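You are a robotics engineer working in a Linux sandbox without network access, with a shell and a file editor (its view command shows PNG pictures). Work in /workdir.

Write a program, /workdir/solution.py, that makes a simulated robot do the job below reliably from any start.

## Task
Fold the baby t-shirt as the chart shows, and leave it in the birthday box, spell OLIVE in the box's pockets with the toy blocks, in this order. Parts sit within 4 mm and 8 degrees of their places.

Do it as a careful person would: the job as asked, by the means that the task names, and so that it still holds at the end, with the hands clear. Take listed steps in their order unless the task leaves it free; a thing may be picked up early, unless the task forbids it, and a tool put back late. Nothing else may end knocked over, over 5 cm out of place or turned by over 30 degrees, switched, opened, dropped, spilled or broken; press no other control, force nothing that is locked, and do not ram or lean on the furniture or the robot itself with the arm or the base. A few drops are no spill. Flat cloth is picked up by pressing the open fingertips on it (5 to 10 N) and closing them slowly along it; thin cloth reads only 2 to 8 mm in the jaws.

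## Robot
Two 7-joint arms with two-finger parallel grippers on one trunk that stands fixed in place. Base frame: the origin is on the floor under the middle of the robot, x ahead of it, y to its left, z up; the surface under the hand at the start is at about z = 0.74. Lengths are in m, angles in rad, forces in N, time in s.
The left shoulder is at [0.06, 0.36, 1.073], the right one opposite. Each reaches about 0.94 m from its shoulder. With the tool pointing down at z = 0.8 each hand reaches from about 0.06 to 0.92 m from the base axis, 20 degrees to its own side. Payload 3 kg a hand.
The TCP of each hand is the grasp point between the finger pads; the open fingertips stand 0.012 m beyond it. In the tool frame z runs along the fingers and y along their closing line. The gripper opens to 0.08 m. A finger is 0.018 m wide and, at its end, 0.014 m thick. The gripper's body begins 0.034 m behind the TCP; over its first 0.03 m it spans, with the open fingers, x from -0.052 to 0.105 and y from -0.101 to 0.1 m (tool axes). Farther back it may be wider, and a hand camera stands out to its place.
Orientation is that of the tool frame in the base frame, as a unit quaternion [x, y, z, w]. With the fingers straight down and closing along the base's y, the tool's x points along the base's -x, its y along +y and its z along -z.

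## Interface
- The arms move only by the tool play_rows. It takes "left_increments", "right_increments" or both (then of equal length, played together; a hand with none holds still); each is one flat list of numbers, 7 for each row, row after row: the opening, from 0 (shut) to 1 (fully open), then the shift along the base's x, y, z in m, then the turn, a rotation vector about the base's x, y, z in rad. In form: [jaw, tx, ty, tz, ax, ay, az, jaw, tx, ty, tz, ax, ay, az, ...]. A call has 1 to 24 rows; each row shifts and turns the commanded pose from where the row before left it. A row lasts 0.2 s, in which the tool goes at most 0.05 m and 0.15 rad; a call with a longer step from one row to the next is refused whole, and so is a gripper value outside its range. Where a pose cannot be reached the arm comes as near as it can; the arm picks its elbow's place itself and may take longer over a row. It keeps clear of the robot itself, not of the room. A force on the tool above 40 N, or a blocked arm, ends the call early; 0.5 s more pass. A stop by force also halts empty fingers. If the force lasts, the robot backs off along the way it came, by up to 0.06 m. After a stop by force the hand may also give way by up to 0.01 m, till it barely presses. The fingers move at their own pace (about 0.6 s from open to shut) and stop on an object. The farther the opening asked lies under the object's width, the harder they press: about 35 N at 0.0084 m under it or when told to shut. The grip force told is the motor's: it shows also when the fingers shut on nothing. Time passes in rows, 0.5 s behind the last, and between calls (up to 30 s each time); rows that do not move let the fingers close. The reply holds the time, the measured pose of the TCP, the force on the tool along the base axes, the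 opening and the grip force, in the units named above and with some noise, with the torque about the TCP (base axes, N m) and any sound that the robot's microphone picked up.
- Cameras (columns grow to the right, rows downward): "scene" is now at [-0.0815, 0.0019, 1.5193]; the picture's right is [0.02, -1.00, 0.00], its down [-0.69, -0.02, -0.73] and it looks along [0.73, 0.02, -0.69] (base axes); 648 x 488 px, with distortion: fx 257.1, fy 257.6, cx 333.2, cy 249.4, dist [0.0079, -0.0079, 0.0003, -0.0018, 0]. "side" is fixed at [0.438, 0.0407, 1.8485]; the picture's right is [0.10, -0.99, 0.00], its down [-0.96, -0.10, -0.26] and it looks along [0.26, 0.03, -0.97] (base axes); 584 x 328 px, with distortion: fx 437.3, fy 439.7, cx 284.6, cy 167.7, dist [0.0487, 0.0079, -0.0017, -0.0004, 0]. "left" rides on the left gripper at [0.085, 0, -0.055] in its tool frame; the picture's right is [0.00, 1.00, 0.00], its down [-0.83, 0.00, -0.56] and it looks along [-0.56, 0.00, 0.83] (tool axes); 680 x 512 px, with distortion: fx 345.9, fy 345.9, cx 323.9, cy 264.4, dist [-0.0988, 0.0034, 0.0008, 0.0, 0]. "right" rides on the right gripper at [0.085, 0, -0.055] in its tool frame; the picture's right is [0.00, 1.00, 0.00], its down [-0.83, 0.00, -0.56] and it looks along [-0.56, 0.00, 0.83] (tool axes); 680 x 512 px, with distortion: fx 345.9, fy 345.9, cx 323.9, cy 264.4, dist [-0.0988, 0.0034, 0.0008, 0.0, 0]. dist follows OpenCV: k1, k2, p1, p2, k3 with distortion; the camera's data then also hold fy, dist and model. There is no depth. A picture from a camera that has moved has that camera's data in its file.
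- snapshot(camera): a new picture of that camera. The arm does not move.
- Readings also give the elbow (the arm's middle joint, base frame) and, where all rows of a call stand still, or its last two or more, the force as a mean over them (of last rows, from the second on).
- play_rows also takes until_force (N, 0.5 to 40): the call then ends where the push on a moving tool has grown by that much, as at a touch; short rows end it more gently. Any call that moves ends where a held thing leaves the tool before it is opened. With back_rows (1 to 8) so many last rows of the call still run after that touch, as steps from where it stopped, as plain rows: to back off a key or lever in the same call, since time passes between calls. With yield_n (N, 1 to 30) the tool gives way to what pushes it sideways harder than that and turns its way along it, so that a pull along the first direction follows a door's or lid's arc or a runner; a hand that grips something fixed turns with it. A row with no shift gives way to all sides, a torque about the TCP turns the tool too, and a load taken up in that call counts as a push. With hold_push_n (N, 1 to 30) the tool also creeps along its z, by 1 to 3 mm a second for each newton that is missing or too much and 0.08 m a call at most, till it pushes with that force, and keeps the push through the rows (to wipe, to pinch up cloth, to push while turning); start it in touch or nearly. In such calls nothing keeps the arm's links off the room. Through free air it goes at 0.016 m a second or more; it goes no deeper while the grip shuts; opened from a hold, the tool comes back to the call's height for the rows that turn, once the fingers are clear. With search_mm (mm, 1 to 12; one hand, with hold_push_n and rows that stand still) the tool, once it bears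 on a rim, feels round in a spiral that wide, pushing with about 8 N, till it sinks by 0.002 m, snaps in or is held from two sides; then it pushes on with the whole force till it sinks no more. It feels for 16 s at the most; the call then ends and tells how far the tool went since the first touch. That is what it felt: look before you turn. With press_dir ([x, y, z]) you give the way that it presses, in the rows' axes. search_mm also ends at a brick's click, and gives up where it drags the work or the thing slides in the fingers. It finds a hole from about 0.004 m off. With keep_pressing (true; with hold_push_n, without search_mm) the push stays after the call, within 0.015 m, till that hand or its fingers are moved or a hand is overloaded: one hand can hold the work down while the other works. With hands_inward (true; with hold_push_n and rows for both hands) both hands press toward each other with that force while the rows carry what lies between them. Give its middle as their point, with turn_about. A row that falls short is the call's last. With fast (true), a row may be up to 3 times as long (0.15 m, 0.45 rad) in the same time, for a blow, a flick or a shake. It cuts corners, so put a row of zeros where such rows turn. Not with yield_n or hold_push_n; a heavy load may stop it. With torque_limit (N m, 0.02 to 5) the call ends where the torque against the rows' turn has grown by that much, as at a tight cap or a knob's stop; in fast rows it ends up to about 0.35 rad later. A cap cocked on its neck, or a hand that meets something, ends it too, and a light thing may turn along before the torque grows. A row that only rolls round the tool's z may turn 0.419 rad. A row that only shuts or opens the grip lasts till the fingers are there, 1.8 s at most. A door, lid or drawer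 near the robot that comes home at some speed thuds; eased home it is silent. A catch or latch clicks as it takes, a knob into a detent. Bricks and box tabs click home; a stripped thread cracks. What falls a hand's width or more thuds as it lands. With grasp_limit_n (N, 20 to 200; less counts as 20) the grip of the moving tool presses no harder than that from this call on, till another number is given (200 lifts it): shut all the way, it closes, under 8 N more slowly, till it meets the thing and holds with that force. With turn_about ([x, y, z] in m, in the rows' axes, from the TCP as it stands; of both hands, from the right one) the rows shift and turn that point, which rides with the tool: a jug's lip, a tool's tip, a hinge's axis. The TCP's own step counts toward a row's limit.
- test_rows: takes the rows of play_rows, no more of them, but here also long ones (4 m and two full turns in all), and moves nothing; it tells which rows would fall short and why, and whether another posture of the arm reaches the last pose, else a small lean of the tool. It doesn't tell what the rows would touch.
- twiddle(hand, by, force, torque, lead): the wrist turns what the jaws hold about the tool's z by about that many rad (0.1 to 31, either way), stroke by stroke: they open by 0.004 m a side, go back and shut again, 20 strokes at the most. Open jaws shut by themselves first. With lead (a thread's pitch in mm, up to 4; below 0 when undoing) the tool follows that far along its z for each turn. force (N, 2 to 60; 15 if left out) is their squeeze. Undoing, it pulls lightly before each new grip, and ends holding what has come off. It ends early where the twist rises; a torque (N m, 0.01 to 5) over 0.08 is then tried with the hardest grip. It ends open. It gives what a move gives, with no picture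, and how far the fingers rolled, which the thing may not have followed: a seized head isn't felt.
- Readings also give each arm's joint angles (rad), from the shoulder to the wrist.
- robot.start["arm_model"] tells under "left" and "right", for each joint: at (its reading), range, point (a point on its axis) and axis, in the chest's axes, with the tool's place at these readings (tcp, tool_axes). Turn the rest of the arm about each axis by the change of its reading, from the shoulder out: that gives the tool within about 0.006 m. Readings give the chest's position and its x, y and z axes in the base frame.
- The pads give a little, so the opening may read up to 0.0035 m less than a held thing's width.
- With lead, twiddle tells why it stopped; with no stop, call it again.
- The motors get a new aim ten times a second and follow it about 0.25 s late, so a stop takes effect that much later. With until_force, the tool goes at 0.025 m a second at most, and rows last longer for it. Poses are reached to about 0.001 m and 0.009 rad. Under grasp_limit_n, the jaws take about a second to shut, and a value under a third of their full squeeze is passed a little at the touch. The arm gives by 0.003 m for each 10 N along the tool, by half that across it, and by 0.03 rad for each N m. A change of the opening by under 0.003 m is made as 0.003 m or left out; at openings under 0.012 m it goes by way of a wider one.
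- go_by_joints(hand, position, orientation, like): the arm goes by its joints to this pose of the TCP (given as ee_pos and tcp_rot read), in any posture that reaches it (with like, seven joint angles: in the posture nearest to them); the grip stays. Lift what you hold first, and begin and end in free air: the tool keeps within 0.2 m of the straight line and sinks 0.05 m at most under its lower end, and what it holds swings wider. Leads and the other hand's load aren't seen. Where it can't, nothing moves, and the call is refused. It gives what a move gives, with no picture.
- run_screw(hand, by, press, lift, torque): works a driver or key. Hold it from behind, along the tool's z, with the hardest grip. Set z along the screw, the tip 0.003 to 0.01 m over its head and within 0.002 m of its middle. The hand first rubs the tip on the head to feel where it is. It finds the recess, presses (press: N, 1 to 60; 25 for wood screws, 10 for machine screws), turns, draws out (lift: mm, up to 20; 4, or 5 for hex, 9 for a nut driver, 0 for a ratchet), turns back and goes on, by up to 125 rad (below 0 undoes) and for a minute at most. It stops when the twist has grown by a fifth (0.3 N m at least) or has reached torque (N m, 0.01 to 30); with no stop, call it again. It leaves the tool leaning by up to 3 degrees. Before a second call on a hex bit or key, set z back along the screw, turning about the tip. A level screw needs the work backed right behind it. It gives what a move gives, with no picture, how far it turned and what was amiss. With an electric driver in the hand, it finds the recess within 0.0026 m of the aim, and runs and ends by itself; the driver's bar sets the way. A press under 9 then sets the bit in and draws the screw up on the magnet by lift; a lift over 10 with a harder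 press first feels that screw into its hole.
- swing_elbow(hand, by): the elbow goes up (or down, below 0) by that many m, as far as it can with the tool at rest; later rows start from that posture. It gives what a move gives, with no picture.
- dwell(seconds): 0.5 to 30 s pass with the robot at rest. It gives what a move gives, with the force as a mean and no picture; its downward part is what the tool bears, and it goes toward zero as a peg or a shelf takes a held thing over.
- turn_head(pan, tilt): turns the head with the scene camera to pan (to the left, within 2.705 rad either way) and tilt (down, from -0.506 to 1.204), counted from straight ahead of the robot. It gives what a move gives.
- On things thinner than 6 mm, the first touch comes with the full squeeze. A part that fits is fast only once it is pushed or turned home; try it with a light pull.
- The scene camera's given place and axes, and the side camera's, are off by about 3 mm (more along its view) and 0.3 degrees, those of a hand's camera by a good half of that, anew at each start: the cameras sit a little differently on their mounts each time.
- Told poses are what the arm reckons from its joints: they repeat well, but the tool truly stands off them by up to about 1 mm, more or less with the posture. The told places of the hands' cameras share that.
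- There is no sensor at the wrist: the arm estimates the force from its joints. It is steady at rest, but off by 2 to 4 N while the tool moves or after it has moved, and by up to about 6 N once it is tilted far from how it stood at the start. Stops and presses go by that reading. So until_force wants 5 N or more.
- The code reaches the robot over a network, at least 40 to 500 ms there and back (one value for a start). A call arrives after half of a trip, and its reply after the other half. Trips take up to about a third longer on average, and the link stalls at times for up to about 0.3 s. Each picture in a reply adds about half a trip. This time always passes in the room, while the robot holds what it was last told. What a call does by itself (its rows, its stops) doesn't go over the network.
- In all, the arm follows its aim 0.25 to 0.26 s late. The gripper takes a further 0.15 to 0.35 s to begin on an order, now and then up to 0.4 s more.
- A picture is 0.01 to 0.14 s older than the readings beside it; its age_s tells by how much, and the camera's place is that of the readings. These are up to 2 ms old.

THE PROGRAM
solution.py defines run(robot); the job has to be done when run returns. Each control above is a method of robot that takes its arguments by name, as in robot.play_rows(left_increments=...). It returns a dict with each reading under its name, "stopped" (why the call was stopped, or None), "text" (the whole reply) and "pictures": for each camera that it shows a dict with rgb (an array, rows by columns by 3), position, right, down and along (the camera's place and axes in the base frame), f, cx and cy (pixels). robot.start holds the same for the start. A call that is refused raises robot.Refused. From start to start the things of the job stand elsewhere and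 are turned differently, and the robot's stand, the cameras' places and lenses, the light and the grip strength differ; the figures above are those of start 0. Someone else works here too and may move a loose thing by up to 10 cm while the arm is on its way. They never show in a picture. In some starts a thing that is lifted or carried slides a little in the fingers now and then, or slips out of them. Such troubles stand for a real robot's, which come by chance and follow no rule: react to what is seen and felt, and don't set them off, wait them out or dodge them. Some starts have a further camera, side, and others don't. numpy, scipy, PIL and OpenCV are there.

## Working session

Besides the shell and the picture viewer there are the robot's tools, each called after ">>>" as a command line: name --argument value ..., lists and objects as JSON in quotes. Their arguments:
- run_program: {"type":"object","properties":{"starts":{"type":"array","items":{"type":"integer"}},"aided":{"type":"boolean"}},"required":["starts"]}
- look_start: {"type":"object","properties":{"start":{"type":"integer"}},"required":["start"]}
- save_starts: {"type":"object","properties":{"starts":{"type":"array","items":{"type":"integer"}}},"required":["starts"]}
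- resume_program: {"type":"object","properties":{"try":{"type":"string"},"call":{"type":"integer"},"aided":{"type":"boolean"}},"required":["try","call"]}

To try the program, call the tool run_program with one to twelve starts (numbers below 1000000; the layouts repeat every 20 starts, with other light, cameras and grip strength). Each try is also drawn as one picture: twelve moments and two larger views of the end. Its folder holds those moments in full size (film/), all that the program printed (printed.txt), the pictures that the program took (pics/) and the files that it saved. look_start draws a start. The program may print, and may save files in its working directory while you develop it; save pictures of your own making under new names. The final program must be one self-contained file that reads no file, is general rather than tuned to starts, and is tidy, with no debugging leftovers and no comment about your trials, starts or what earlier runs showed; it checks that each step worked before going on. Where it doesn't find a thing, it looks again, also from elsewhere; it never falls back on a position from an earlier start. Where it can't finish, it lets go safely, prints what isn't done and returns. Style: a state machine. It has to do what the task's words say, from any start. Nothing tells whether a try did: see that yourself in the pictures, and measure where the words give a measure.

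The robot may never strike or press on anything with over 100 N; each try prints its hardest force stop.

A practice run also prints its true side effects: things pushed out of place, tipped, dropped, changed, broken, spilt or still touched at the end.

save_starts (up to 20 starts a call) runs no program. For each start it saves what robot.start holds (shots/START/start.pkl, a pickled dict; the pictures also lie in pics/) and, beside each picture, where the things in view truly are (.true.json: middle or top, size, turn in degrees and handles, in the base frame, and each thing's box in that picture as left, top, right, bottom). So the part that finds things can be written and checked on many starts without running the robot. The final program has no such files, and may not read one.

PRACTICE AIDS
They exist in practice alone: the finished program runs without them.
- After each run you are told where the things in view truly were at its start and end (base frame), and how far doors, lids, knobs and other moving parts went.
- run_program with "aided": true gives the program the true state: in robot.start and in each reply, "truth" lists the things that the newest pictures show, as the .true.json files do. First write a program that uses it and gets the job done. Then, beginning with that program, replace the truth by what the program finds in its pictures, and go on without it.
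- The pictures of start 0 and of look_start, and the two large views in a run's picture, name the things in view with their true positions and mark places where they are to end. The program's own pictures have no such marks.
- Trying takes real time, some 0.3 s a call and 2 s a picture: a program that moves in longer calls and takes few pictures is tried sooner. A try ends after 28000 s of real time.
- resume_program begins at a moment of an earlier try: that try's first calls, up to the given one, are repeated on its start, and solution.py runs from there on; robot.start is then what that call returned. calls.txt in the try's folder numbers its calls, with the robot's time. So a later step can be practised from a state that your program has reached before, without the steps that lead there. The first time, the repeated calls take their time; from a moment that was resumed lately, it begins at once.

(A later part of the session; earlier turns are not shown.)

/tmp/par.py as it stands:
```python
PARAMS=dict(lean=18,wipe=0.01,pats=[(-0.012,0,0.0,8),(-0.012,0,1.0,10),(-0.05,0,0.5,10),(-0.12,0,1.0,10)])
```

```bash
cd /workdir; cat src/b_shirt_vision.py
```

```text
# ---------------------------------------------------------------- seeing the shirt

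# The flat shirt's left half: u runs from the hem to the collar, whose tips lie at u = 0.
SHIRT_HALF = np.array([[-0.012, 0.0], [-0.008, 0.028], [0.0, 0.042], [-0.022, 0.075], [-0.073, 0.205],
                       [-0.146, 0.172], [-0.141, 0.131], [-0.340, 0.124], [-0.340, 0.0]])
SHIRT_LENGTH, HEM_HALF = 0.34, 0.124


def along_polygon(corners, spacing=0.005):
    return np.concatenate([np.linspace(a, b, int(np.linalg.norm(b - a) / spacing) + 1, endpoint=False)
                           for a, b in zip(corners, corners[1:])])


SHIRT_EDGE = np.concatenate([along_polygon(SHIRT_HALF), along_polygon(SHIRT_HALF * [1, -1])])


def teal(view):
    return opened((view.g - view.r > 0.07) & (np.abs(view.b - view.g) < 0.065), 3)


def shirt_outline(picture, near, z, pixel=0.001, half=0.33):
    view = TopView(picture, z, near, half, pixel)
    outlines = view.outlines(teal(view), 0.008)
    return outlines[0] if outlines else None


def print_middle(picture, outline, z):
    """The middle of the print on the shirt's front, or None if it does not show."""
    view = TopView(picture, z, middle_of(outline), 0.25)
    cells = np.round((outline - view.corner) / view.pixel).astype(np.int32)[:, ::-1]
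    inside = cv2.erode(cv2.fillPoly(np.zeros(view.seen.shape, np.uint8), [cells], 1), np.ones((13, 13))) > 0
    red = view.image[..., 0]
    marks = view.places[inside & ~teal(view) & (red > 1.7 * np.median(red[inside]))]
    return np.percentile(marks, (2, 98), axis=0).mean(0) if len(marks) > 400 else None


def table_edge(picture, y):
    """The x at which the wood begins, or None."""
    view = TopView(picture, TABLE, (0.55, y), (0.2, 0.25), 0.002)
    wood = (view.r - view.b > 0.035) & (view.r > view.g)
    floor = view.seen & (view.b > view.r - 0.01) & (view.g - view.r < 0.05)
    steps = np.array([(wood[k:k + 6].mean(0) * floor[k - 6:k].mean(0)).mean() for k in range(6, len(wood) - 6)])
    return view.places[6 + np.argmax(steps), 0, 0] if steps.max() > 0.15 else None


def fit_shirt(outline, edge, template, guesses):
    """Lays the flat shirt's edge on an outline; gives its frame and the share of the edge that fits."""
    tree = cKDTree(outline)

    def misses(x):
        points = Frame(x[:2], x[2]).world(template)
        return np.where(points[:, 0] > edge + 0.005, tree.query(points)[0], 0.004)

    def share(x):
        on_table = Frame(x[:2], x[2]).world(template)[:, 0] > edge + 0.005
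        return (misses(x)[on_table] < 0.007).sum() / max(on_table.sum(), 0.7 * len(template))

    fits = []
    for guess in guesses:
        x = np.array([*guess.origin, guess.angle])
        for scale in (0.02, 0.003):
            x = least_squares(misses, x, loss="cauchy", f_scale=scale, x_scale=[0.01, 0.01, 3],
                              diff_step=1e-3, max_nfev=25).x
        fits.append(x)
    best = max(fits, key=share)
    return Frame(best[:2], best[2]), share(best)


def reach_at(points, u, side, band=0.004):
    """How far an outline (in a frame's axes) reaches to one side at a given u."""
    near = points[np.abs(points[:, 0] - u) < band]
    if not len(near):
        raise Trouble("the shirt is shorter than it should be")
    return (side * near[:, 1]).max()


def end_at(points, v, side):
    """How far an outline (in a frame's axes) reaches ahead (side 1) or back (-1) at a given v."""
    return side * reach_at(points[:, ::-1], v, side)


def fit_band(outline, angle, trim=(0.02, 0.04)):
    """The frame of a band of cloth that runs about along angle, with its origin in the middle."""
    frame = Frame(middle_of(outline), angle)
    for _ in range(3):
        points = frame.local(outline)
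        stations = np.linspace(points[:, 0].min() + trim[0], points[:, 0].max() - trim[1], 20)
        middles = [(reach_at(points, u, 1) - reach_at(points, u, -1)) / 2 for u in stations]
        slope, offset = np.polyfit(stations, middles, 1)
        frame = Frame(frame.world([0, offset]), frame.angle + np.degrees(np.arctan(slope)))
    return frame


def widths_of(points):
    """A band's widths from its shoulders to its other end."""
    stations = np.linspace(points[:, 0].max() - 0.04, points[:, 0].min() + 0.015, 7)
    return np.array([reach_at(points, u, 1) + reach_at(points, u, -1) for u in stations])


def neck_of(points):
    """The point between the collar's tips."""
    return np.mean([extreme(points, (1, side * 0.3)) for side in (1, -1)], axis=0)
```

```bash
cd /workdir; cat src/c_box_vision.py src/f_blocks.py; cat wrap_shirt.py exp033.py; cat rv.sh; ls; ls runs 2>/dev/null | tail -5
```

```text
# ---------------------------------------------------------------- seeing the box

# The box's frame has its origin in the middle pocket; u points from the box's front to its back.
BOX_MIDDLE, BOX_FRONT, BOX_BACK, BOX_SIDE = -0.116, -0.267, 0.035, 0.126
BOX_FLOOR, RIM, POCKET_FLOOR = 0.744, 0.772, 0.762
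POCKETS = np.array([[0.0, 0.096 - 0.048 * k] for k in range(5)])
POCKET = 0.033


def square(side, count=8):
    """Points on a square's sides, clear of its corners."""
    line = np.stack([np.full(count, side / 2), np.linspace(-0.012, 0.012, count)], -1)
    return np.concatenate([turned(line, a) for a in (0, 90, 180, 270)])


def pink_places(picture, near, half, pixel):
    view = TopView(picture, RIM, near, half, pixel, blur=0.7)
    pink = (view.r - view.g > 0.035) & (view.r - view.g < 0.17) & (view.b - view.g > -0.012) & (view.r > view.b)
    count, labels, stats, _ = cv2.connectedComponentsWithStats(closed(pink, 5).astype(np.uint8))
    long_ones = [k for k in range(1, count) if stats[k, 2:4].max() * pixel > 0.09]
    return view.places[np.isin(labels, long_ones) & pink]


def fit_pockets(picture, guess, which, shift, pixel):
    """The box's frame from the rims of some pockets, and how clearly they showed."""
    view = TopView(picture, RIM, guess.origin, 0.15, pixel)
    gap = 2 * pixel
    points = np.concatenate([POCKETS[k] + square(POCKET + side * gap) for side in (1, -1) for k in which])
    weights = np.repeat([2, -2], len(points) // 2) / len(points)
    green = np.where(view.seen, view.image[..., 1], np.median(view.image[..., 1]))
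    return view.best_frame(np.log(green + 10), points, weights, guess, shift, 2.0)


def find_box(picture, near, empty=range(5)):
    """The box's frame, in a picture taken from above it; or None."""
    pink = pink_places(picture, near, 0.28, 0.001)
    if len(pink) < 500:
        return None
    angle = wrapped(cv2.minAreaRect(pink.astype(np.float32))[2], 0, 90)
    low, high = np.percentile(turned(pink, -angle), (0.5, 99.5), axis=0)
    if abs(high[1] - low[1] - 2 * BOX_SIDE - 0.008) > 0.015:
        return None
    frame = Frame(turned([low[0] - BOX_FRONT + 0.004, (low[1] + high[1]) / 2], angle), angle)
    if not len(empty):
        return frame
    frame, clearness = fit_pockets(picture, frame, empty, 0.008, 0.001)
    return frame if clearness > 0.08 else None


def rough_box(picture):
    """The box's frame to within a few centimetres, from afar; or None."""
    pink = pink_places(picture, (0.73, -0.1), (0.22, 0.65), 0.003)
    if len(pink) < 30:
        return None
    pink = pink[np.abs(pink[:, 1] - np.median(pink[:, 1])) < 2.2 * BOX_SIDE]
    return Frame((pink[:, 0].min() - BOX_FRONT + 0.02, (pink[:, 1].min() + pink[:, 1].max()) / 2), 0)
# ---------------------------------------------------------------- spelling the name

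BELOW_TOP, HOVER, CARRY = 0.005, 0.08, 0.84
UPRIGHT_REACH, FARTHEST, WRIST_RANGE = 0.783, 0.872, 140
BLOCK_OPENING = 0.56
BLOCK_EDGE = along_polygon(BLOCK / 2 * np.array([[1, 1], [1, -1], [-1, -1], [-1, 1], [1, 1]]))
BOX_EDGE = along_polygon(np.array([[BOX_BACK, BOX_SIDE], [BOX_BACK, -BOX_SIDE], [BOX_FRONT, -BOX_SIDE],
                                   [BOX_FRONT, BOX_SIDE], [BOX_BACK, BOX_SIDE]]))

Grasp = namedtuple("Grasp", "hand pose opening")


def wrist_twist(hand, place, yaw):
    return abs(yaw - easy_yaw(hand, place))


class SpellName(Machine):
    """The left hand brings each block to the middle of the table; the right hand sets it into its pocket."""

    MOST_STEPS, MOST_TROUBLES = 110, 14

    def __init__(self, arms, room):
        super().__init__(arms, room)
        self.blocks = {}
        self.seated = set()
        self.letter = NAME[0]
        self.first_look = room.heap[1] + 0.27

    def rest(self, hand):
        return pose((0.5, min(0.42 * SIDE[hand], self.room.box.origin[1] - 0.1) if hand == "right" else 0.42), 0.98, 0)

    def pocket(self, letter):
        return self.room.box.world(POCKETS[NAME.index(letter)])

    # -- planning

    def obstacles(self, letter):
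        """Points on the edges of all that stands as high as the fingertips when they take this block."""
        tips = self.blocks[letter].top - BELOW_TOP - 0.014
        edges = [b.frame.world(BLOCK_EDGE) for n, b in self.blocks.items() if n != letter and b.top > tips]
        return np.concatenate(edges + [self.room.box.world(BOX_EDGE) if RIM > tips else np.full((1, 2), 9.0)])

    def clearance(self, letter, grasp):
        """The gap between the things around and the open fingers, or the body of a leaning hand."""
        u, v = Frame(grasp.pose[:2], grasp.pose[3]).local(self.obstacles(letter)).T
        gap = np.maximum(np.abs(u) - 0.012, np.abs(v) - grasp.opening * FULL_OPENING / 2 - 0.018).min()
        if np.linalg.norm(grasp.pose[4:]) > 15:
            gap = min(gap, np.maximum(np.abs(u - 0.075) - 0.055, np.abs(v) - 0.105).min())
        return gap

    def upright_grasp(self, letter, hand, angle):
        """The grasp from straight above, turned by an angle from the block's letter."""
        block = self.blocks[letter]
        yaw = wrapped(block.frame.angle + angle, easy_yaw(hand, block.frame.origin))
        return Grasp(hand, pose(block.frame.origin, block.top - BELOW_TOP, yaw), BLOCK_OPENING)

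    def far_grasp(self, letter, hand):
        """The grasp with the arm stretched out; the jaws turn the block square as they shut."""
        frame = self.blocks[letter].frame
        back = SHOULDER[hand][:2] - frame.origin
        short = np.clip(np.linalg.norm(back) - FARTHEST, 0.0, 0.016)
        yaw = wrapped(angle_of(back), easy_yaw(hand, frame.origin))
        width = BLOCK * np.abs(heading(yaw - frame.angle)).sum()
        place = frame.origin + short * unit(back)
        return Grasp(hand, in_reach(hand, pose(place, ON_TABLE - 0.007, yaw)), (width + 0.014) / FULL_OPENING)

    def best_grasp(self, letter, turn=0.0):
        """The grasp with room for the fingers, and for the wrist to turn the block by so much."""
        block = self.blocks[letter]
        hand = min(HANDS, key=lambda h: distance_from(h, block.frame.origin))
        if distance_from(hand, block.frame.origin) > UPRIGHT_REACH and block.top == ON_TABLE:
            return self.far_grasp(letter, hand)

        def worth(grasp):
            twist = max(wrist_twist(hand, grasp.pose, grasp.pose[3]), wrist_twist(hand, self.middle(), grasp.pose[3] + turn))
            return min(self.clearance(letter, grasp), 0.008) - twist * 2e-5 - 0.1 * (twist > WRIST_RANGE)

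        return max((self.upright_grasp(letter, hand, angle) for angle in (0, 90, 180, 270)), key=worth)

    def ready(self, letter):
        """Whether the right hand can take this block as its pocket needs it."""
        block, grasp = self.blocks[letter], self.upright_grasp(letter, "right", 90)
        return (block.letter_up and block.top == ON_TABLE and distance_from("right", grasp.pose) < UPRIGHT_REACH
                and wrist_twist("right", grasp.pose, grasp.pose[3]) < WRIST_RANGE and self.clearance(letter, grasp) > 0)

    def middle(self):
        return np.array([self.room.edge + 0.14, 0.0])

    def free_spot(self, letter, room):
        """A place that both hands reach, with so much room around it or else the most."""
        spots = [self.middle() + (x, y) for x in np.arange(-0.05, 0.1, 0.01) for y in np.arange(-0.2, 0.2, 0.01)]
        spots = np.array([spot for spot in spots if not over_box(self.room.box, spot)
                          and max(distance_from(h, spot) for h in HANDS) < UPRIGHT_REACH - 0.015])
        taken = [b.frame.world(BLOCK_EDGE) for n, b in self.blocks.items() if n != letter]
        gaps = cKDTree(np.concatenate(taken + [self.room.box.world(BOX_EDGE)])).query(spots)[0]
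        return spots[np.argmax(np.minimum(gaps, room) - 0.1 * np.linalg.norm(spots - self.middle(), axis=1))]

    # -- looking

    def visit(self, hand, goal, jaw=None):
        """Takes a hand to a pose, and the other one out of its way."""
        self.arms.rise(HANDS, CARRY)
        other = HANDS[hand == "left"]
        if np.linalg.norm(self.arms.pose(other)[:2] - goal[:2]) < 0.3:
            self.arms.go(other, self.rest(other), exact=False)
        self.arms.move({hand: [goal], other: [self.rest(other)]}, jaw={hand: jaw})

    def note(self, block):
        letter = block.letter
        if letter in "OI":
            before = self.blocks[letter].frame.angle if letter in self.blocks else self.room.box.angle
            block = block._replace(frame=Frame(block.frame.origin, wrapped(block.frame.angle, before, 180)))
        self.blocks[letter] = block
        print("    saw", letter, block.frame.origin, block.frame.angle, block[2:])

    def look_closely(self, grasp):
        """Looks at the block from above its grasp, and tells whether it lies as was thought."""
        before = self.blocks[self.letter]
        self.visit(grasp.hand, raised(grasp.pose, HOVER), jaw=1.0)
        sightings = find_blocks(self.arms.picture(grasp.hand), self.letter, before.frame.origin, 0.13, self.room.box)
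        found = best_sightings(sightings, [b for b in self.blocks.values() if b is not before])
        if not found:
            raise Trouble(f"the {self.letter} is no longer where it was")
        block = found[0]
        self.note(block)
        turn = wrapped(block.frame.angle - before.frame.angle, 0, 360 if block.letter_up else 90)
        return (np.linalg.norm(block.frame.origin - before.frame.origin) < 0.015 and abs(turn) < 15
                and block.letter_up == before.letter_up)

    def sits_in_pocket(self, picture, letter, slack):
        guess = Frame(self.pocket(letter), self.room.box.angle)
        block = refine_top(picture, match_top(picture, guess, IN_POCKET, letter, 10))
        turn = wrapped(block.frame.angle - guess.angle, 0, 180 if letter in "OI" else 360)
        print("    seat", letter, (block.frame.origin - guess.origin) * 1000, turn, block[2:])
        if not (block.letter_up and block.likeness > 0.72 and abs(turn) < 5
                and np.linalg.norm(block.frame.origin - guess.origin) < slack):
            return False
        self.blocks[letter] = block
        return True

    # -- handling blocks

    def holds_block(self, hand):
        return self.arms.grip(hand) > 5 and 0.024 < self.arms.width(hand) < 0.048

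    def take(self, grasp):
        """Grasps the block and lifts it; gives the pose at which it was grasped."""
        hand = grasp.hand
        self.arms.go(hand, raised(grasp.pose, 0.022), jaw=grasp.opening, step=0.02)
        if self.arms.go(hand, grasp.pose, until_force=12):
            raise Trouble("the fingers came down on something")
        self.arms.set_jaws([hand], 0.0)
        held = self.arms.pose(hand)
        print("    took", (held - grasp.pose) * [1000, 1000, 1000, 1, 1, 1], held[3:], self.arms.width(hand), self.arms.grip(hand))
        if not self.holds_block(hand):
            raise Trouble("the jaws did not shut on a block")
        self.arms.go(hand, at_height(held, max(CARRY, held[2] + 0.05)))
        return held

    def set_down(self, hand, goal):
        self.arms.go(hand, at_height(goal, self.arms.pose(hand)[2]), raised(goal, 0.016))
        if not self.holds_block(hand):
            raise Slipped("the block has left the jaws")
        self.arms.go(hand, raised(goal, -0.003), until_force=6)
        print("    down", self.arms.pose(hand) - goal)
        self.arms.set_jaws([hand], self.arms.width(hand) / FULL_OPENING + 0.2)
        self.arms.rise([hand], CARRY)

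    def shift_block(self, turn, room):
        """Carries the block to a free spot and turns it on the way."""
        letter, grasp = self.letter, self.best_grasp(self.letter, turn)
        block, leaning = self.blocks[letter], grasp.pose[4:].any()
        spot = self.free_spot(letter, 0.14 if leaning else room)
        held = self.take(grasp)
        if leaning:
            turn = wrapped(held[3] - block.frame.angle, 0, 90)
        z = held[2] - (block.top - ON_TABLE)
        self.set_down(grasp.hand, pose(spot, z, held[3] + (0 if leaning else turn), held[4:]))
        self.blocks[letter] = block._replace(frame=Frame(spot, block.frame.angle + turn), top=ON_TABLE)

    def letter_side(self, hand):
        """The way that a tipped block's letter faces; if no side shows it, any side will do."""
        frame = self.blocks[self.letter].frame
        sides = [wrapped(frame.angle + 90 * k, 180) for k in range(4)]
        for first in (0, 2):
            yaw = min((wrapped(sides[first] + 180 + aside, easy_yaw(hand, frame.origin)) for aside in (20, 45, 70)),
                      key=lambda y: max(wrist_twist(hand, frame.origin, y), 125) + 0.01 * abs(wrapped(y - frame.angle - 45, 0, 90)))
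            self.visit(hand, pose(frame.origin - 0.025 * heading(yaw), 0.83, yaw), jaw=1.0)
            picture = self.arms.picture(hand)
            for side in sides[first:first + 2]:
                if shows_letter(picture, self.blocks[self.letter], side):
                    return side
        return min(sides, key=lambda side: abs(side - 180))

    def recover(self, state):
        for hand in filter(self.holds_block, HANDS):
            try:
                self.arms.rise([hand], CARRY)
                self.set_down(hand, pose(self.free_spot(self.letter, 0.07), ON_TABLE - BELOW_TOP, self.arms.pose(hand)[3]))
            except Trouble as trouble:
                print("   ", trouble)
        self.arms.let_go()
        return self.survey

    # -- states

    def survey(self):
        """Finds the box, the blocks that sit in their pockets, and the other blocks."""
        def unsure(letter):
            enough = 0.78 if count > 2 else 0.93
            return letter not in self.seated and (letter not in self.blocks or trust(self.blocks[letter]) < enough)

        self.visit("right", camera_pose(self.room.box.world([BOX_MIDDLE - 0.065, 0]), 1.08, 0, 16), jaw=1.0)
        picture = self.room.look_at_box([k for k, n in enumerate(NAME) if n not in self.seated])
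        self.blocks = {}
        self.seated = {n for n in NAME if self.sits_in_pocket(picture, n, 0.006 if n in self.seated else 0.003)}
        seated, sightings = dict(self.blocks), []
        looks = [("left", 0.64, self.first_look, 0), ("right", 0.64, 0.0, 0), ("left", 0.66, 0.55, 0),
                 ("right", 0.66, -0.6, 0), ("left", 0.75, 0.3, -90), ("right", 0.75, -0.3, 90), None]
        for count, look in enumerate(looks):
            for letter in filter(unsure, NAME):
                sightings += find_blocks(picture, letter, (0.75, picture["position"][1]), (0.24, 0.34), self.room.box)
            self.blocks = dict(seated)
            for block in best_sightings(sightings, seated.values()):
                self.note(block)
            if look is None or not any(map(unsure, NAME)):
                break
            hand, x, y, yaw = look
            self.visit(hand, camera_pose((x, y), 1.1, yaw, 12), jaw=1.0)
            picture = self.arms.picture(hand)
        return self.choose if set(self.blocks) - self.seated else None

    def choose(self):
        """Picks the next letter, or first a block that is in its way."""
        loose = [n for n in NAME if n in self.blocks and n not in self.seated]
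        if not loose:
            return self.survey
        strays = [n for n in loose if self.blocks[n].top > ON_TABLE]
        others = sorted((n for n in loose[1:] if not self.ready(n)),
                        key=lambda n: np.linalg.norm(self.blocks[n].frame.origin - self.blocks[loose[0]].frame.origin))
        free = [n for n in loose[:1] + others if self.ready(n) or self.clearance(n, self.best_grasp(n)) > 0]
        self.letter = (strays + free + loose)[0]
        print("    letter", self.letter)
        block = self.blocks[self.letter]
        if self.ready(self.letter):
            return self.insert
        at_hand = block.top == ON_TABLE and np.linalg.norm(block.frame.origin - self.middle()) < 0.16
        return self.roll if at_hand and not block.letter_up else self.fetch

    def fetch(self):
        """Brings the block to the middle of the table, with its letter upright."""
        def turn():
            block = self.blocks[self.letter]
            return wrapped(self.room.box.angle - block.frame.angle, 0, 360 if block.letter_up else 90)

        if self.look_closely(self.best_grasp(self.letter, turn())):
            self.shift_block(turn(), 0.08)
        return self.choose

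    def roll(self):
        """Turns a tipped block's letter toward the robot, and then up."""
        hand = self.best_grasp(self.letter).hand
        if not self.look_closely(self.best_grasp(self.letter)):
            return self.choose
        self.shift_block(180 - self.letter_side(hand), 0.14)
        hand = self.best_grasp(self.letter).hand
        if not self.look_closely(self.upright_grasp(self.letter, hand, 90 * round((180 - self.blocks[self.letter].frame.angle) / 90))):
            return self.choose
        block = self.blocks[self.letter]
        yaw = wrapped(block.frame.angle, 180, 90) - 360 * (hand == "left")
        grasp = Grasp(hand, pose(block.frame.origin + 0.006 * heading(yaw), 0.763, yaw, 45 * heading(yaw)), BLOCK_OPENING)
        self.arms.go(hand, raised(grasp.pose, 0.06))
        self.take(grasp)
        self.set_down(hand, pose(block.frame.origin, 0.77, yaw, -24 * heading(yaw)))
        return self.survey

    def insert(self):
        """Sets the block into its pocket, and looks whether it sits there."""
        letter, arms = self.letter, self.arms
        if not self.look_closely(self.upright_grasp(letter, "right", 90)):
            return self.choose
        held = self.take(self.upright_grasp(letter, "right", 90))
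        in_hand = Frame(held[:2], held[3]).local(self.blocks[letter].frame.origin)[0]
        above_foot = held[2] - TABLE
        yaw = self.room.box.angle + 90
        arms.go("right", pose(self.pocket(letter) + 0.02 * heading(yaw), 0.85, yaw))
        first = NAME.index(letter)
        empty = [k for k in range(first, min(first + 2, len(NAME))) if NAME[k] not in self.seated]
        box, clearness = fit_pockets(arms.picture("right"), self.room.box, empty, 0.008, 0.0004)
        print("    pockets", box.origin, box.angle, clearness)
        if clearness < 0.1:
            raise Trouble("the pocket is not where it was")
        self.room.box, yaw = box, box.angle + 90
        goal = pose(self.pocket(letter) - in_hand * heading(yaw), RIM + above_foot, yaw)
        lean = in_reach("right", raised(goal, POCKET_FLOOR - RIM))[4:]
        goal = pose(goal[:2] + above_foot * np.radians(lean), goal[2], yaw, lean)
        arms.go("right", at_height(goal, 0.84), raised(goal, 0.009), step=0.02)
        print("    over", (arms.pose("right") - goal) * [1000, 1000, 1000, 1, 1, 1], lean)
        arms.go("right", raised(goal, 0.005))
        print("    over", (arms.pose("right") - goal) * [1000, 1000, 1000, 1, 1, 1])
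        arms.go("right", raised(goal, POCKET_FLOOR - RIM), until_force=6)
        print("    touch", (arms.pose("right") - goal) * [1000, 1000, 1000, 1, 1, 1])
        if arms.pose("right")[2] > goal[2] - 0.005:
            arms.set_jaws(["right"], 0.0, 0.0, hold_push_n=8, search_mm=4)
            print("    felt", (arms.pose("right") - goal) * [1000, 1000, 1000, 1, 1, 1], arms.reading["text"][:300])
        if arms.pose("right")[2] > goal[2] - 0.003:
            raise Trouble("the block does not go into its pocket")
        arms.set_jaws(["right"], 0.52)
        arms.go("right", at_height(arms.pose("right"), 0.82), pose(self.pocket(letter), 0.87, yaw))
        if not self.sits_in_pocket(arms.picture("right"), letter, 0.003):
            raise Trouble("the block does not sit in its pocket")
        self.seated.add(letter)
        return self.choose


# ---- experiment wrapper
import time, traceback, builtins
_log=open('log.txt','w')
np.set_printoptions(precision=4,suppress=True,linewidth=200)
def print(*a):
    _log.write(' '.join(f'{x:.4f}' if isinstance(x,float) else str(x) for x in a)+'\n'); _log.flush()
IDS= {0: [0.6577, -0.0452, 1.0077], 1: [0.6605, -0.153, 1.0781], 2: [0.5659, -0.1448, 1.0394], 3: [0.5265, -0.13, 1.0866], 4: [0.5378, -0.1067, 1.015], 5: [0.6299, -0.1142, 1.0629], 6: [0.6469, -0.1997, 1.0478], 7: [0.5886, -0.1674, 1.0523], 8: [0.6442, -0.1307, 1.0904], 9: [0.5019, -0.229, 1.0721], 10: [0.4821, -0.0498, 1.0445], 11: [0.6222, -0.1398, 1.0833], 12: [0.6463, -0.1083, 1.0255], 13: [0.5315, -0.1118, 1.0808], 14: [0.6714, -0.1139, 1.0905], 15: [0.48, -0.0727, 1.0371], 16: [0.6711, -0.1308, 1.0329], 17: [0.4089, -0.039, 1.0803], 18: [0.5803, -0.1012, 1.0886], 19: [0.5134, -0.0854, 0.9853]}
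IDS.update({29:[0.5908, -0.3212, 1.0407],49:[0.5285, -0.2181, 1.0253]})
SHIRT_LOG=True
def sid(robot):
    p=np.array(robot.start['right_ee_pos'])
    return min(IDS,key=lambda k:np.linalg.norm(p-IDS[k]))
class Spy:
    def __init__(s,robot): s.r=robot; s.start=robot.start; s.Refused=robot.Refused; s.truth=None; s.last=robot.start; s.n=0
    def __getattr__(s,n):
        def f(**k):
            r=getattr(s.r,n)(**k); s.n+=1
            try:
                if 'left_ee_pos' in r: s.last=r
                if r.get('stopped') and 'as much as was asked' not in r['stopped']: print('    STOP',s.n,r['stopped'][:110])
                if r.get('truth'):
                    s.truth=r['truth']
                    if n=='snapshot' and k['camera']!='scene':
                        for t in r['truth']:
                            if 'block' in t['name'] and np.linalg.norm(np.array(t['centre'][:2])-s.last[k['camera']+'_ee_pos'][:2])<0.04: print('      tb',t['name'][:3],t['centre'],t['yaw']+90,t['tilt'])
                            if 'birth' in t['name'] and 'centre' in t and k['camera']=='right': print('      tbox',t.get('centre'),t.get('yaw'))
                            if 'shirt' in t['name'] and SHIRT_LOG and str(t)!=getattr(s,'__dict__').get('seen'): s.seen=str(t); print('      truth',{k:t[k] for k in ('top_z','own_corners','lies_open','neck','size') if k in t})
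            except Exception as e: print('spy',repr(e))
            return r
        return f
def run(robot):
    k=sid(robot); t0=time.time(); F=FoldShirt
    F.REDO=int(k%4==0)
    print('exp',k,F.REDO)
    try:
        arms=Arms(Spy(robot)); room=Room(arms); job=FoldShirt(arms,room)
        job.MOST_STEPS=40; job.MOST_TROUBLES=4
        job.run(job.open_heap)
    except Exception: print(traceback.format_exc()[-300:])
    print('real',time.time()-t0)
#!/bin/bash
echo "PARAMS=dict($1)" > /tmp/par.py; ./mk.sh wrap_shirt.py /tmp/par.py ${2:-expres.py}; python3 -m py_compile solution.py; date +%T
__pycache__
bl.py
bt.py
e_shirt_013.py
e_shirt_016.py
e_shirt_022.py
e_shirt_024.py
e_shirt_026.py
e_shirt_032.py
exp009.py
exp010.py
exp013.py
exp014.py
exp016.py
exp017.py
exp022.py
exp023.py
exp024.py
exp025.py
exp026.py
exp032.py
exp033.py
expflip.py
exppeel.py
expres.py
fake.py
fake2.py
fake3.py
fake4.py
fake5.py
fake6.py
fin.py
fin2.py
fin3.py
fl.sh
fl2.py
flat.pkl
lg.py
lib0.py
lib1.py
lib2.py
lib3.py
log.txt
m.py
mk.sh
nk.py
o.py
pics
pk.py
pk2.py
pl.py
pv.py
runs
rv.sh
seq.py
seq9.py
shots
sk.py
sm.py
solution.py
sp.py
src
start0
summ.py
t1.py
t10.py
t11.py
t12.py
t2.py
t3.py
t4.py
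t5.py
t6.py
t7.py
t8.py
t9.py
tb1.py
tb2.py
tb3.py
tb4.py
tb5.py
tb6.py
tb7.py
tf1.py
tf2.py
tf3.py
tp.py
ts1.py
v
vis.py
wrap_shirt.py
033_start17
033_start18
033_start19
033_start8
033_start9
```

```bash
cd /workdir; cat runs/033_start12/log.txt | cut -c1-220 | head -120; ls runs/033_start12 runs/033_start12/pics | head -80; cat runs/033_start12/calls.txt | cut -c1-120 | sed -n 45,75p
```

```text
exp 12 1
0 s: open_heap
      truth {'top_z': 0.802, 'own_corners': [[0.739, 0.002, 0.742], [0.781, 0.033, 0.762], [0.884, 0.055, 0.743], [0.702, 0.171, 0.741]], 'lies_open': 0.27, 'neck': [0.86, 0.099, 0.748]}
    pinch {'left': (array([  0.6965,   0.1583,   0.7569, -90.0813,   0.2505,  10.1393]), 0.0016, 33.0), 'right': (array([  0.7386,   0.0058,   0.7582,  90.0813,   0.3316, -10.0585]), 0.0043, 6.9)}
35 s: spread
      truth {'top_z': 0.772, 'own_corners': [[0.77, -0.099, 0.756], [0.624, -0.126, 0.765], [0.502, 0.068, 0.678], [0.836, 0.161, 0.747]], 'lies_open': 0.84, 'neck': [0.628, 0.187, 0.742]}
    flat [0.6295 0.1991] 101.6018 0.5371 far [0.1529 0.1961 0.1364 0.1275 0.1143 0.102 ]
    hem 0.1868 0.5371 False
46 s: turn_shirt
      truth {'top_z': 0.766, 'own_corners': [[0.84, -0.121, 0.758], [0.679, -0.124, 0.765], [0.531, 0.089, 0.746], [0.932, 0.131, 0.747]], 'lies_open': 0.9, 'neck': [0.726, 0.185, 0.742]}
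    flat [0.7276 0.1968] 95.4472 0.5730 far [0.151  0.2012 0.1341 0.1263 0.1136 0.1069]
    pinch {'left': (array([  0.5336,   0.0696,   0.7555, -89.6758,  -0.2429,  -0.0817]), 0.002, 33.0), 'right': (array([ 0.665 , -0.1226,  0.7579, 90.1621,  0.0812, -0.0809]), 0.0027, 33.0)}
64 s: spread
      truth {'top_z': 0.764, 'own_corners': [[0.574, -0.128, 0.742], [0.786, -0.089, 0.742], [0.852, 0.1, 0.741], [0.5, 0.098, 0.697]], 'lies_open': 0.86, 'neck': [0.66, 0.196, 0.742]}
    flat [0.659  0.2064] 91.2985 0.5107 far [0.1328 0.1837 0.1597 0.1286 0.1222 0.0648]
    hem 0.2254 0.5107 True
73 s: turn_shirt
      truth {'top_z': 0.765, 'own_corners': [[0.662, -0.137, 0.742], [0.867, -0.085, 0.742], [0.933, 0.121, 0.741], [0.538, 0.083, 0.749]], 'lies_open': 0.91, 'neck': [0.726, 0.19, 0.742]}
    flat [0.7239 0.2001] 96.5409 0.5401 far [0.1388 0.1986 0.1664 0.1278 0.1238 0.1007]
    pinch {'left': (array([  0.537 ,   0.0685,   0.7552, -89.6758,  -0.3242,  -0.0009]), 0.0016, 32.6), 'right': (array([ 0.6598, -0.1325,  0.7556, 90.1621,  0.1621,  0.0002]), 0.0023, 33.0)}
91 s: spread
      truth {'top_z': 0.769, 'own_corners': [[0.786, -0.096, 0.745], [0.563, -0.114, 0.75], [0.498, 0.106, 0.675], [0.847, 0.178, 0.751]], 'lies_open': 0.92, 'neck': [0.635, 0.214, 0.742]}
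    flat [0.6407 0.2293] 96.2752 0.9211 far [0.1524 0.197  0.1331 0.1276 0.124  0.1215]
    hem 0.2414 0.9211 False
103 s: turn_shirt
      truth {'top_z': 0.769, 'own_corners': [[0.855, -0.106, 0.746], [0.627, -0.104, 0.75], [0.532, 0.132, 0.748], [0.94, 0.159, 0.75]], 'lies_open': 0.97, 'neck': [0.733, 0.218, 0.742]}
    flat [0.7328 0.2288] 92.3007 0.8212 far [0.1531 0.2034 0.1734 0.1274 0.1249 0.1214]
    pinch {'left': (array([  0.5356,   0.1143,   0.7556, -89.919 ,  -0.0808,  -0.243 ]), 0.002, 32.2), 'right': (array([ 0.6258, -0.0938,  0.7559, 90.1621,  0.2428,  0.2435]), 0.0023, 33.4)}
120 s: spread
      truth {'top_z': 0.761, 'own_corners': [[0.563, -0.127, 0.748], [0.792, -0.094, 0.746], [0.847, 0.182, 0.752], [0.502, 0.118, 0.67]], 'lies_open': 0.94, 'neck': [0.636, 0.218, 0.742]}
    flat [0.6372 0.2319] 97.8451 1.0000 far [0.1519 0.1995 0.133  0.1282 0.1272 0.1229]
    hem 0.2430 1.0000 True
129 s: turn_shirt
      truth {'top_z': 0.76, 'own_corners': [[0.606, -0.104, 0.747], [0.84, -0.112, 0.746], [0.94, 0.15, 0.751], [0.535, 0.16, 0.744]], 'lies_open': 0.98, 'neck': [0.743, 0.224, 0.742]}
    flat [0.7417 0.236 ] 88.0484 0.9708 far [0.1542 0.1997 0.1324 0.1291 0.1244 0.1223]
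    pinch {'left': (array([  0.535 ,   0.1418,   0.7558, -89.8379,  -0.1623,   0.1619]), 0.0016, 32.5), 'right': (array([ 0.613 , -0.0973,  0.7569, 89.8379, -0.0812, -0.0809]), 0.0023, 33.3)}
    STOP 59 stopped in row 9 (left hand): the held thing left the tool; the commanded pose is now the measured one
    stopped in row 9 (left hand): the held thing left the tool; the commanded pose is now the measured one
149 s: turn_shirt
      truth {'top_z': 0.774, 'own_corners': [[0.803, -0.073, 0.752], [0.575, -0.055, 0.742], [0.517, -0.04, 0.628], [0.541, -0.025, 0.768]], 'lies_open': 0.31, 'neck': [0.478, -0.123, 0.719]}
    flat [0.1623 0.1332] 101.5637 0.0000 far [-0.     -0.     -0.      0.3745  0.4846  0.5981]
    STOP 67 stopped in row 13 (right hand): the force on the tool passed its limit at 51 N (the readings are from after th
    stopped in row 13 (right hand): the force on the tool passed its limit at 51 N (the readings are from after the stop); the commanded pose is now the measured one
165 s: turn_shirt
      truth {'top_z': 0.774, 'own_corners': [[0.803, -0.072, 0.752], [0.574, -0.055, 0.742], [0.516, -0.042, 0.627], [0.54, -0.025, 0.768]], 'lies_open': 0.3, 'neck': [0.487, -0.124, 0.713]}
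    flat [0.4787 0.0939] 22.9600 0.0000 far [ 0.2136 -0.     -0.     -0.     -0.     -0.    ]
    STOP 74 stopped in row 8 (left hand): the force on the tool passed its limit at 68 N (the readings are from after the 
    stopped in row 8 (left hand): the force on the tool passed its limit at 68 N (the readings are from after the stop); the commanded pose is now the measured one
177 s: turn_shirt
    flat [0.6099 0.0001] -6.9363 0.0365 far [ 0.1307  0.1262 -0.     -0.     -0.     -0.    ]
    pinch {'left': (array([  0.5171,  -0.007 ,   0.7759, -90.081 ,   0.2438,   1.2145]), 0.0, 25.4), 'right': (array([ 0.5024, -0.1098,  0.7741, 89.8379,  0.1609, -0.8106]), 0.0, 24.1)}
    a pinch missed the cloth
188 s: turn_shirt
      truth {'top_z': 0.774, 'own_corners': [[0.803, -0.072, 0.752], [0.574, -0.055, 0.742], [0.516, -0.042, 0.627], [0.54, -0.025, 0.768]], 'lies_open': 0.3, 'neck': [0.487, -0.124, 0.713]}
    flat [ 0.7184 -0.0328] -15.8705 0.0938 far [ 0.0892  0.1211  0.1312  0.134  -0.     -0.    ]
    pinch {'left': (array([  0.5146,  -0.0064,   0.7778, -90.1621,   0.326 ,   1.2961]), 0.0, 25.8), 'right': (array([ 0.5014, -0.1096,  0.7739, 89.6758, -0.0023, -0.8104]), 0.0, 25.7)}
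    a pinch missed the cloth
ack (most recent call last):
  File "solution.py", line 1546, in run
    job.run(job.open_heap)
    ~~~~~~~^^^^^^^^^^^^^^^
  File "solution.py", line 761, in run
    raise Trouble(f"too many tries; the last step was {state.__name__}")
<run_path>.Trouble: too many tries; the last step was turn_shirt

real 960.4054
runs/033_start12:
calls.txt
film
film.png
log.txt
pics
printed.txt
solution.py

runs/033_start12/pics:
000_left.json
000_left.png
000_right.json
000_right.png
000_scene.json
000_scene.png
000_side.json
000_side.png
002_left.json
002_left.png
014_left.json
014_left.png
023_left.json
023_left.png
032_left.json
032_left.png
040_left.json
040_left.png
049_left.json
049_left.png
057_left.json
057_left.png
067_left.json
067_left.png
074_left.json
074_left.png
086_left.json
086_left.png
094_left.json
094_left.png
103_left.json
103_left.png
110_left.json
110_left.png
45 113.7 s play_rows
46 117.5 s play_rows
47 120.1 s play_rows
48 122.2 s play_rows
49 122.3 s snapshot
50 125.4 s play_rows
51 126.4 s play_rows
52 128.3 s play_rows
53 129.3 s play_rows
54 132.6 s play_rows
55 132.7 s snapshot
56 136.3 s play_rows
57 138.1 s play_rows
58 141.4 s play_rows
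59 143.9 s play_rows
60 146.6 s play_rows
61 147.8 s play_rows
62 148.8 s play_rows
63 151.8 s play_rows
64 151.9 s snapshot
65 156.7 s play_rows
66 157.9 s play_rows
67 161.1 s play_rows
68 163.2 s play_rows
69 165.2 s play_rows
70 167.3 s play_rows
71 167.4 s snapshot
72 171.2 s play_rows
73 172.2 s play_rows
74 174.4 s play_rows
75 175.6 s play_rows
```

```bash
cd /workdir; python3 -c "
from PIL import Image
import glob
fs=['runs/033_start12/pics/%s_left.png'%n for n in ('002','057','067','086')]
fs=[f for f in fs]
W=Image.new('RGB',(1360,1024))
for i,f in enumerate(fs): W.paste(Image.open(f).convert('RGB'),((i%2)*680,(i//2)*512))
W.save('v/a.png')"; ls runs/033_start12/film; cat runs/033_start12/printed.txt | tail -20 | cut -c1-400
```

```text
00_0s.png
01_13s.png
02_38s.png
03_49s.png
04_69s.png
05_82s.png
06_100s.png
07_114s.png
08_136s.png
09_152s.png
10_181s.png
11_196s.png
```

View /workdir/v/a.png

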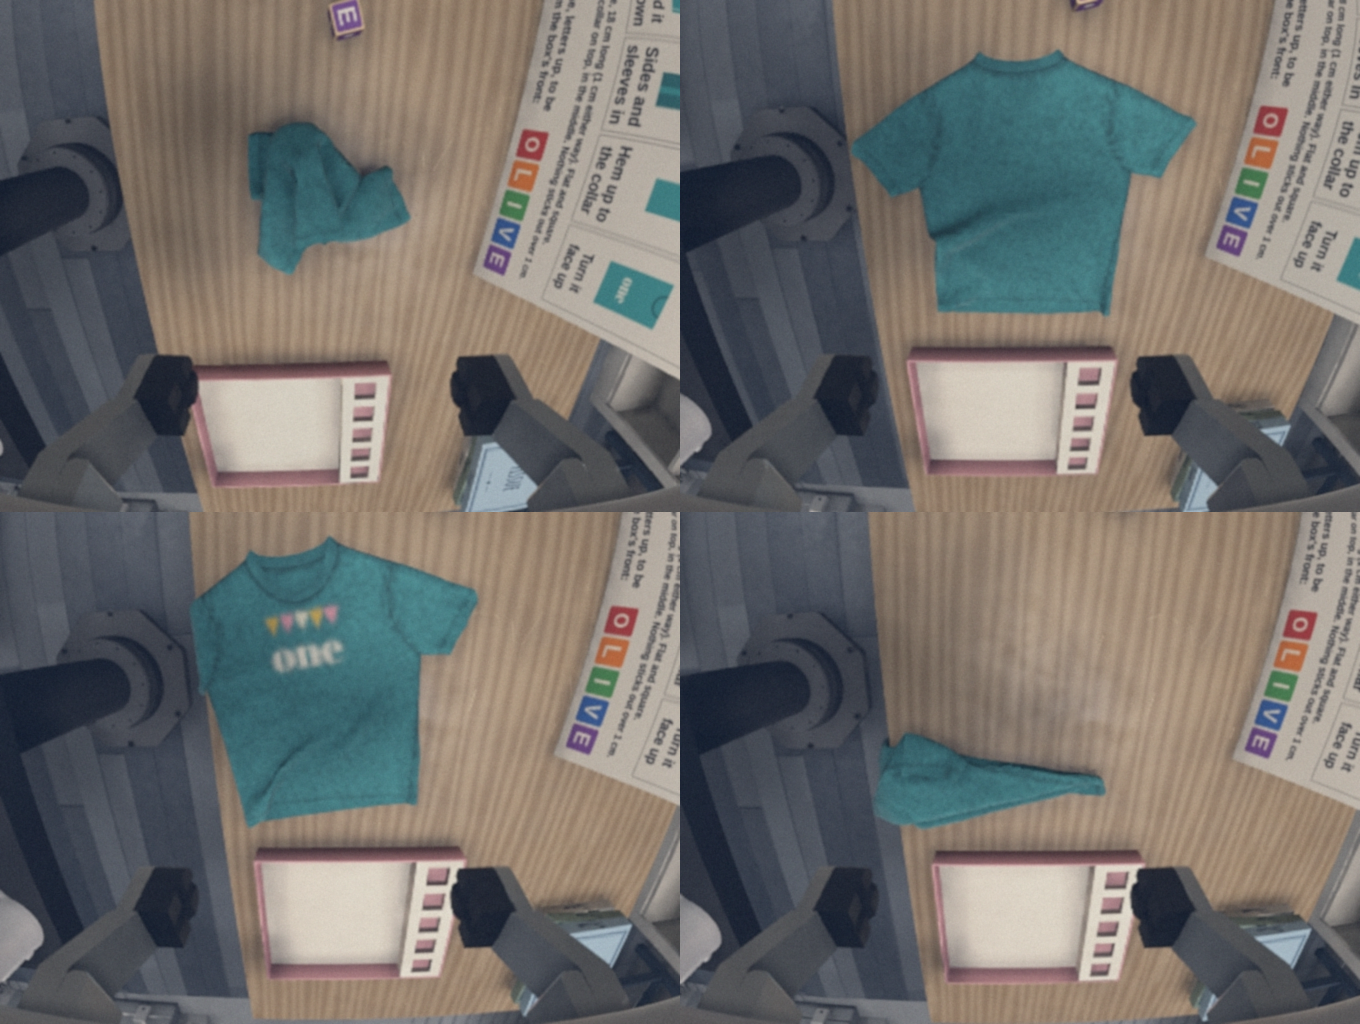

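```bash
cd /workdir; for f in runs/*/log.txt runs/*/printed.txt; do if grep -q "left the tool" $f; then echo "== $f"; grep -n -B4 "STOP.*left the tool" $f | grep -v truth | cut -c1-200 | tail -8; fi; done 2>/dev/null | head -150; ls runs | wc -l
```

```text
== runs/006_start8/log.txt
1-exp 8 ((0.715, 0.012), 70, 0.8, 'b', 0.05, 0.28, 45)
2-[down] t=4.9 stop=None r [0.715, 0.012, 0.756] w 0.064 F [0.1, -0.5, 1.3] g 0.1 | l [0.6912, 0.1559, 0.7594] w 0.0636 F [0.7, -3.4, 5.9] g 0.0
3-[shut b] t=11.4 stop=None r [0.7151, 0.013, 0.7541] w 0.0059 F [-1.4, -1.5, 4.3] g 5.2 | l [0.6914, 0.1563, 0.7594] w 0.0026 F [0.8, -3.1, 6.6] g 23.3
4:STOP stopped in row 6 (right hand): the held thing left the tool; the commanded pose is now the
== runs/010_start6/log.txt
3-[look] t=13.9 l [0.7193, 0.3655, 0.9265] w 0.0801 Fz 0.3 g 0.0 tilt 0 | r [0.8107, -0.2997, 0.8496] w 0.0801 Fz 0.8 g 0.1 tilt 0
4-orange {'name': 'orange toy block', 'centre': [0.587, 0.352, 0.756], 'size': [0.032, 0.032, 0.032], 'yaw': -96.0, 'tilt': 0, 'foot_top_z': [0.74, 0.772]}
5-[grasp] t=25.4 l [0.5869, 0.3513, 0.7631] w 0.0315 Fz 0.2 g 43.1 tilt 0
6-[held] t=26.8 l [0.5858, 0.352, 0.8499] w 0.0315 Fz -0.5 g 43.8 tilt 0
7:STOP stopped in row 10 (left hand): the held thing left the tool; the commanded pose is now the measured one
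== runs/015_start12/log.txt
95-      tb gre [0.919, 0.441, 0.756] 4.0000 0
96-    saw I [0.9195 0.4413] 4.2751 (0.772, True, np.float32(0.84695816))
97-    spot [ 0.606 -0.06 ]
98-    took [-0.3568  0.3999  0.3     0.0376  0.1026 -0.1667] [-174.5586  -28.2707   -2.8507] 0.0316 33.4000
99:    STOP 88 stopped in row 14 (left hand): the held thing left the tool; the commanded pose is now the measured one
== runs/015_start2/log.txt
113-      tbox [0.725, -0.3, 0.757] -90.0000
114-    saw L [ 0.6139 -0.049 ] -178.7020 (0.772, True, np.float32(0.9265332))
115-    spot [ 0.626 -0.01 ]
116-    took [-0.6227 -0.7622  0.2    -0.0375  0.2292  0.0025] [1.2605 0.2292 0.0025] 0.0315 28.6000
117:    STOP 104 stopped in row 24 (right hand): the held thing left the tool; the commanded pose is now the measured one
== runs/015_start9/log.txt
42-49 s: insert
43-      tb ora [0.593, 0.129, 0.756] -65.0000 0
44-    saw L [0.5912 0.1283] -63.8745 (0.772, True, np.float32(0.9381081))
45-    took [ 0.4562 -0.549  -0.3     0.1127  0.1116  0.026 ] [26.2383  0.1116  0.026 ] 0.0315 39.8000
46:    STOP 37 stopped in row 1 (right hand): the held thing left the tool; the commanded pose is now the measured one
== runs/018_start2/log.txt
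234-      tb pur [0.628, 0.421, 0.756] 13.0000 0
235-    saw E [0.6277 0.4221] 12.8672 (0.772, True, 0.8839122653007507)
236-    took [ 0.3518  0.0395 -0.4    -0.2763  0.0895 -0.0717] [-77.4091   0.0895  -0.0717] 0.0311 29.3000
237:    STOP 204 stopped in row 9 (left hand): the held thing left the tool; the commanded pose is now the measured one
== runs/018_start5/log.txt
108-      tb ora [0.6, 0.441, 0.756] -12.0000 0
109-    saw L [0.599  0.4429] -12.2366 (0.772, True, 0.8901521563529968)
110-    took [-0.036  -0.3704  0.      0.0574 -0.0892 -0.072 ] [-102.1792   -0.0892   -0.072 ] 0.0315 21.8000
111:    STOP 124 stopped in row 10 (left hand): the held thing left the tool; the commanded pose is now the measured one
== runs/018_start6/log.txt
148-      tb gre [0.85, 0.3, 0.756] 41.0000 0
149-    saw I [0.8518 0.3003] 41.3060 (0.772, True, 0.9218795299530029)
150-    took [-0.079   0.6571  0.1     0.0667  0.0472 -0.0781] [-184.2422   -1.9471    0.0721] 0.0445 44.5000
151:    STOP 139 stopped in row 2 (left hand): the held thing left the tool; the commanded pose is now the measured one
== runs/018_start8/log.txt
232-      tb pur [0.79, 0.461, 0.756] -6.0000 0
233-    saw E [0.7896 0.4608] -5.4250 (0.772, True, 0.8999028205871582)
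234-    took [ 0.3221  0.5334  0.3    -0.2513 -0.3078  0.3399] [-95.6762  -0.3078   0.3399] 0.0314 23.0000
235:    STOP 211 stopped in row 12 (left hand): the held thing left the tool; the commanded pose is now the measured one
== runs/022_start10/log.txt
10-    flat [0.637  0.2261] 98.3920 0.6957 far [0.1547 0.198  0.134  0.1247 0.1158 0.1083]
11-round s (0.27, 0.07, 0.06, 0.32)
12-    pinch {'left': (array([  0.8478,   0.1651,   0.7568, -90.489 ,  -5.3101,  11.2258]), 0.0014, 37.1), 'right': (array([ 0.7877, -0.0924,  0.7556, 90.    , -0.081 ,  0.2431]), 0.0019, 37.6)}
13:    STOP 19 stopped in row 6 (left hand): the held thing left the tool; the commanded pose is now the measured one
== runs/022_start5/log.txt
18-    flat [0.6354 0.2142] 105.9897 0.8894 far [0.1505 0.1957 0.1345 0.1284 0.1184 0.1095]
19-round x (0.27, 0.04, 0.06, 0.32)
20-    pinch {'left': (array([  0.8499,   0.1848,   0.7561, -89.9186,  -4.8761,  11.1932]), 0.0016, 22.1), 'right': (array([ 0.8193, -0.0843,  0.757 , 90.0811, -5.7509, -2.1916]), 0.0021, 22.2)}
21:    STOP 35 stopped in row 4 (left hand): the held thing left the tool; the commanded pose is now the measured one
== runs/023_start0/log.txt
111-354 s: turn_strip
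113-    band [0.6967 0.0441] 24.0536 length 0.3353 widths [0.0537 0.068  0.1052 0.1338 0.1386 0.1387 0.115 ]
114-    pinch {'left': (array([  0.5741,   0.0457,   0.757 , -66.1055,  -3.3909,   7.4065]), 0.0014, 34.8), 'right': (array([  0.5985,  -0.057 ,   0.7576, 114.0534,   3.1456,  -7.3713]), 0.0018, 34.4)
115:    STOP 142 stopped in row 17 (left hand): the held thing left the tool; the commanded pose is now the measured one
== runs/023_start29/log.txt
13-    flat [0.6    0.0234] 96.5526 0.6621 far [0.155  0.2003 0.1362 0.1294 0.1195 0.1086]
14-    hem 0.1723 0.6621
15-    pinch {'left': (array([  0.808 ,  -0.0477,   0.7573, -59.2275, -16.413 ,  19.2983]), 0.0016, 39.8), 'right': (array([ 0.7252, -0.2771,  0.7562, 90.    , -0.1621, -0.1621]), 0.0035, 13.7)}
16:    STOP 19 stopped in row 11 (left hand): the held thing left the tool; the commanded pose is now the measured one
== runs/023_start8/log.txt
32-160 s: turn_strip
34-    band [0.6988 0.0492] 22.8914 length 0.3500 widths [0.1282 0.1417 0.1427 0.1399 0.1374 0.1351 0.1262]
35-    pinch {'left': (array([  0.5377,   0.037 ,   0.7573, -67.189 ,  -2.8113,   7.3746]), 0.0011, 23.6), 'right': (array([  0.5693,  -0.0612,   0.7572, 112.9702,   3.1072,  -7.5576]), 0.0019, 23.1)}
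36:    STOP 53 stopped in row 3 (left hand): the held thing left the tool; the commanded pose is now the measured one
== runs/033_start12/log.txt
33-129 s: turn_shirt
35-    flat [0.7417 0.236 ] 88.0484 0.9708 far [0.1542 0.1997 0.1324 0.1291 0.1244 0.1223]
36-    pinch {'left': (array([  0.535 ,   0.1418,   0.7558, -89.8379,  -0.1623,   0.1619]), 0.0016, 32.5), 'right': (array([ 0.613 , -0.0973,  0.7569, 89.8379, -0.0812, -0.0809]), 0.0023, 33.3)}
37:    STOP 59 stopped in row 9 (left hand): the held thing left the tool; the commanded pose is now the measured one
216
```

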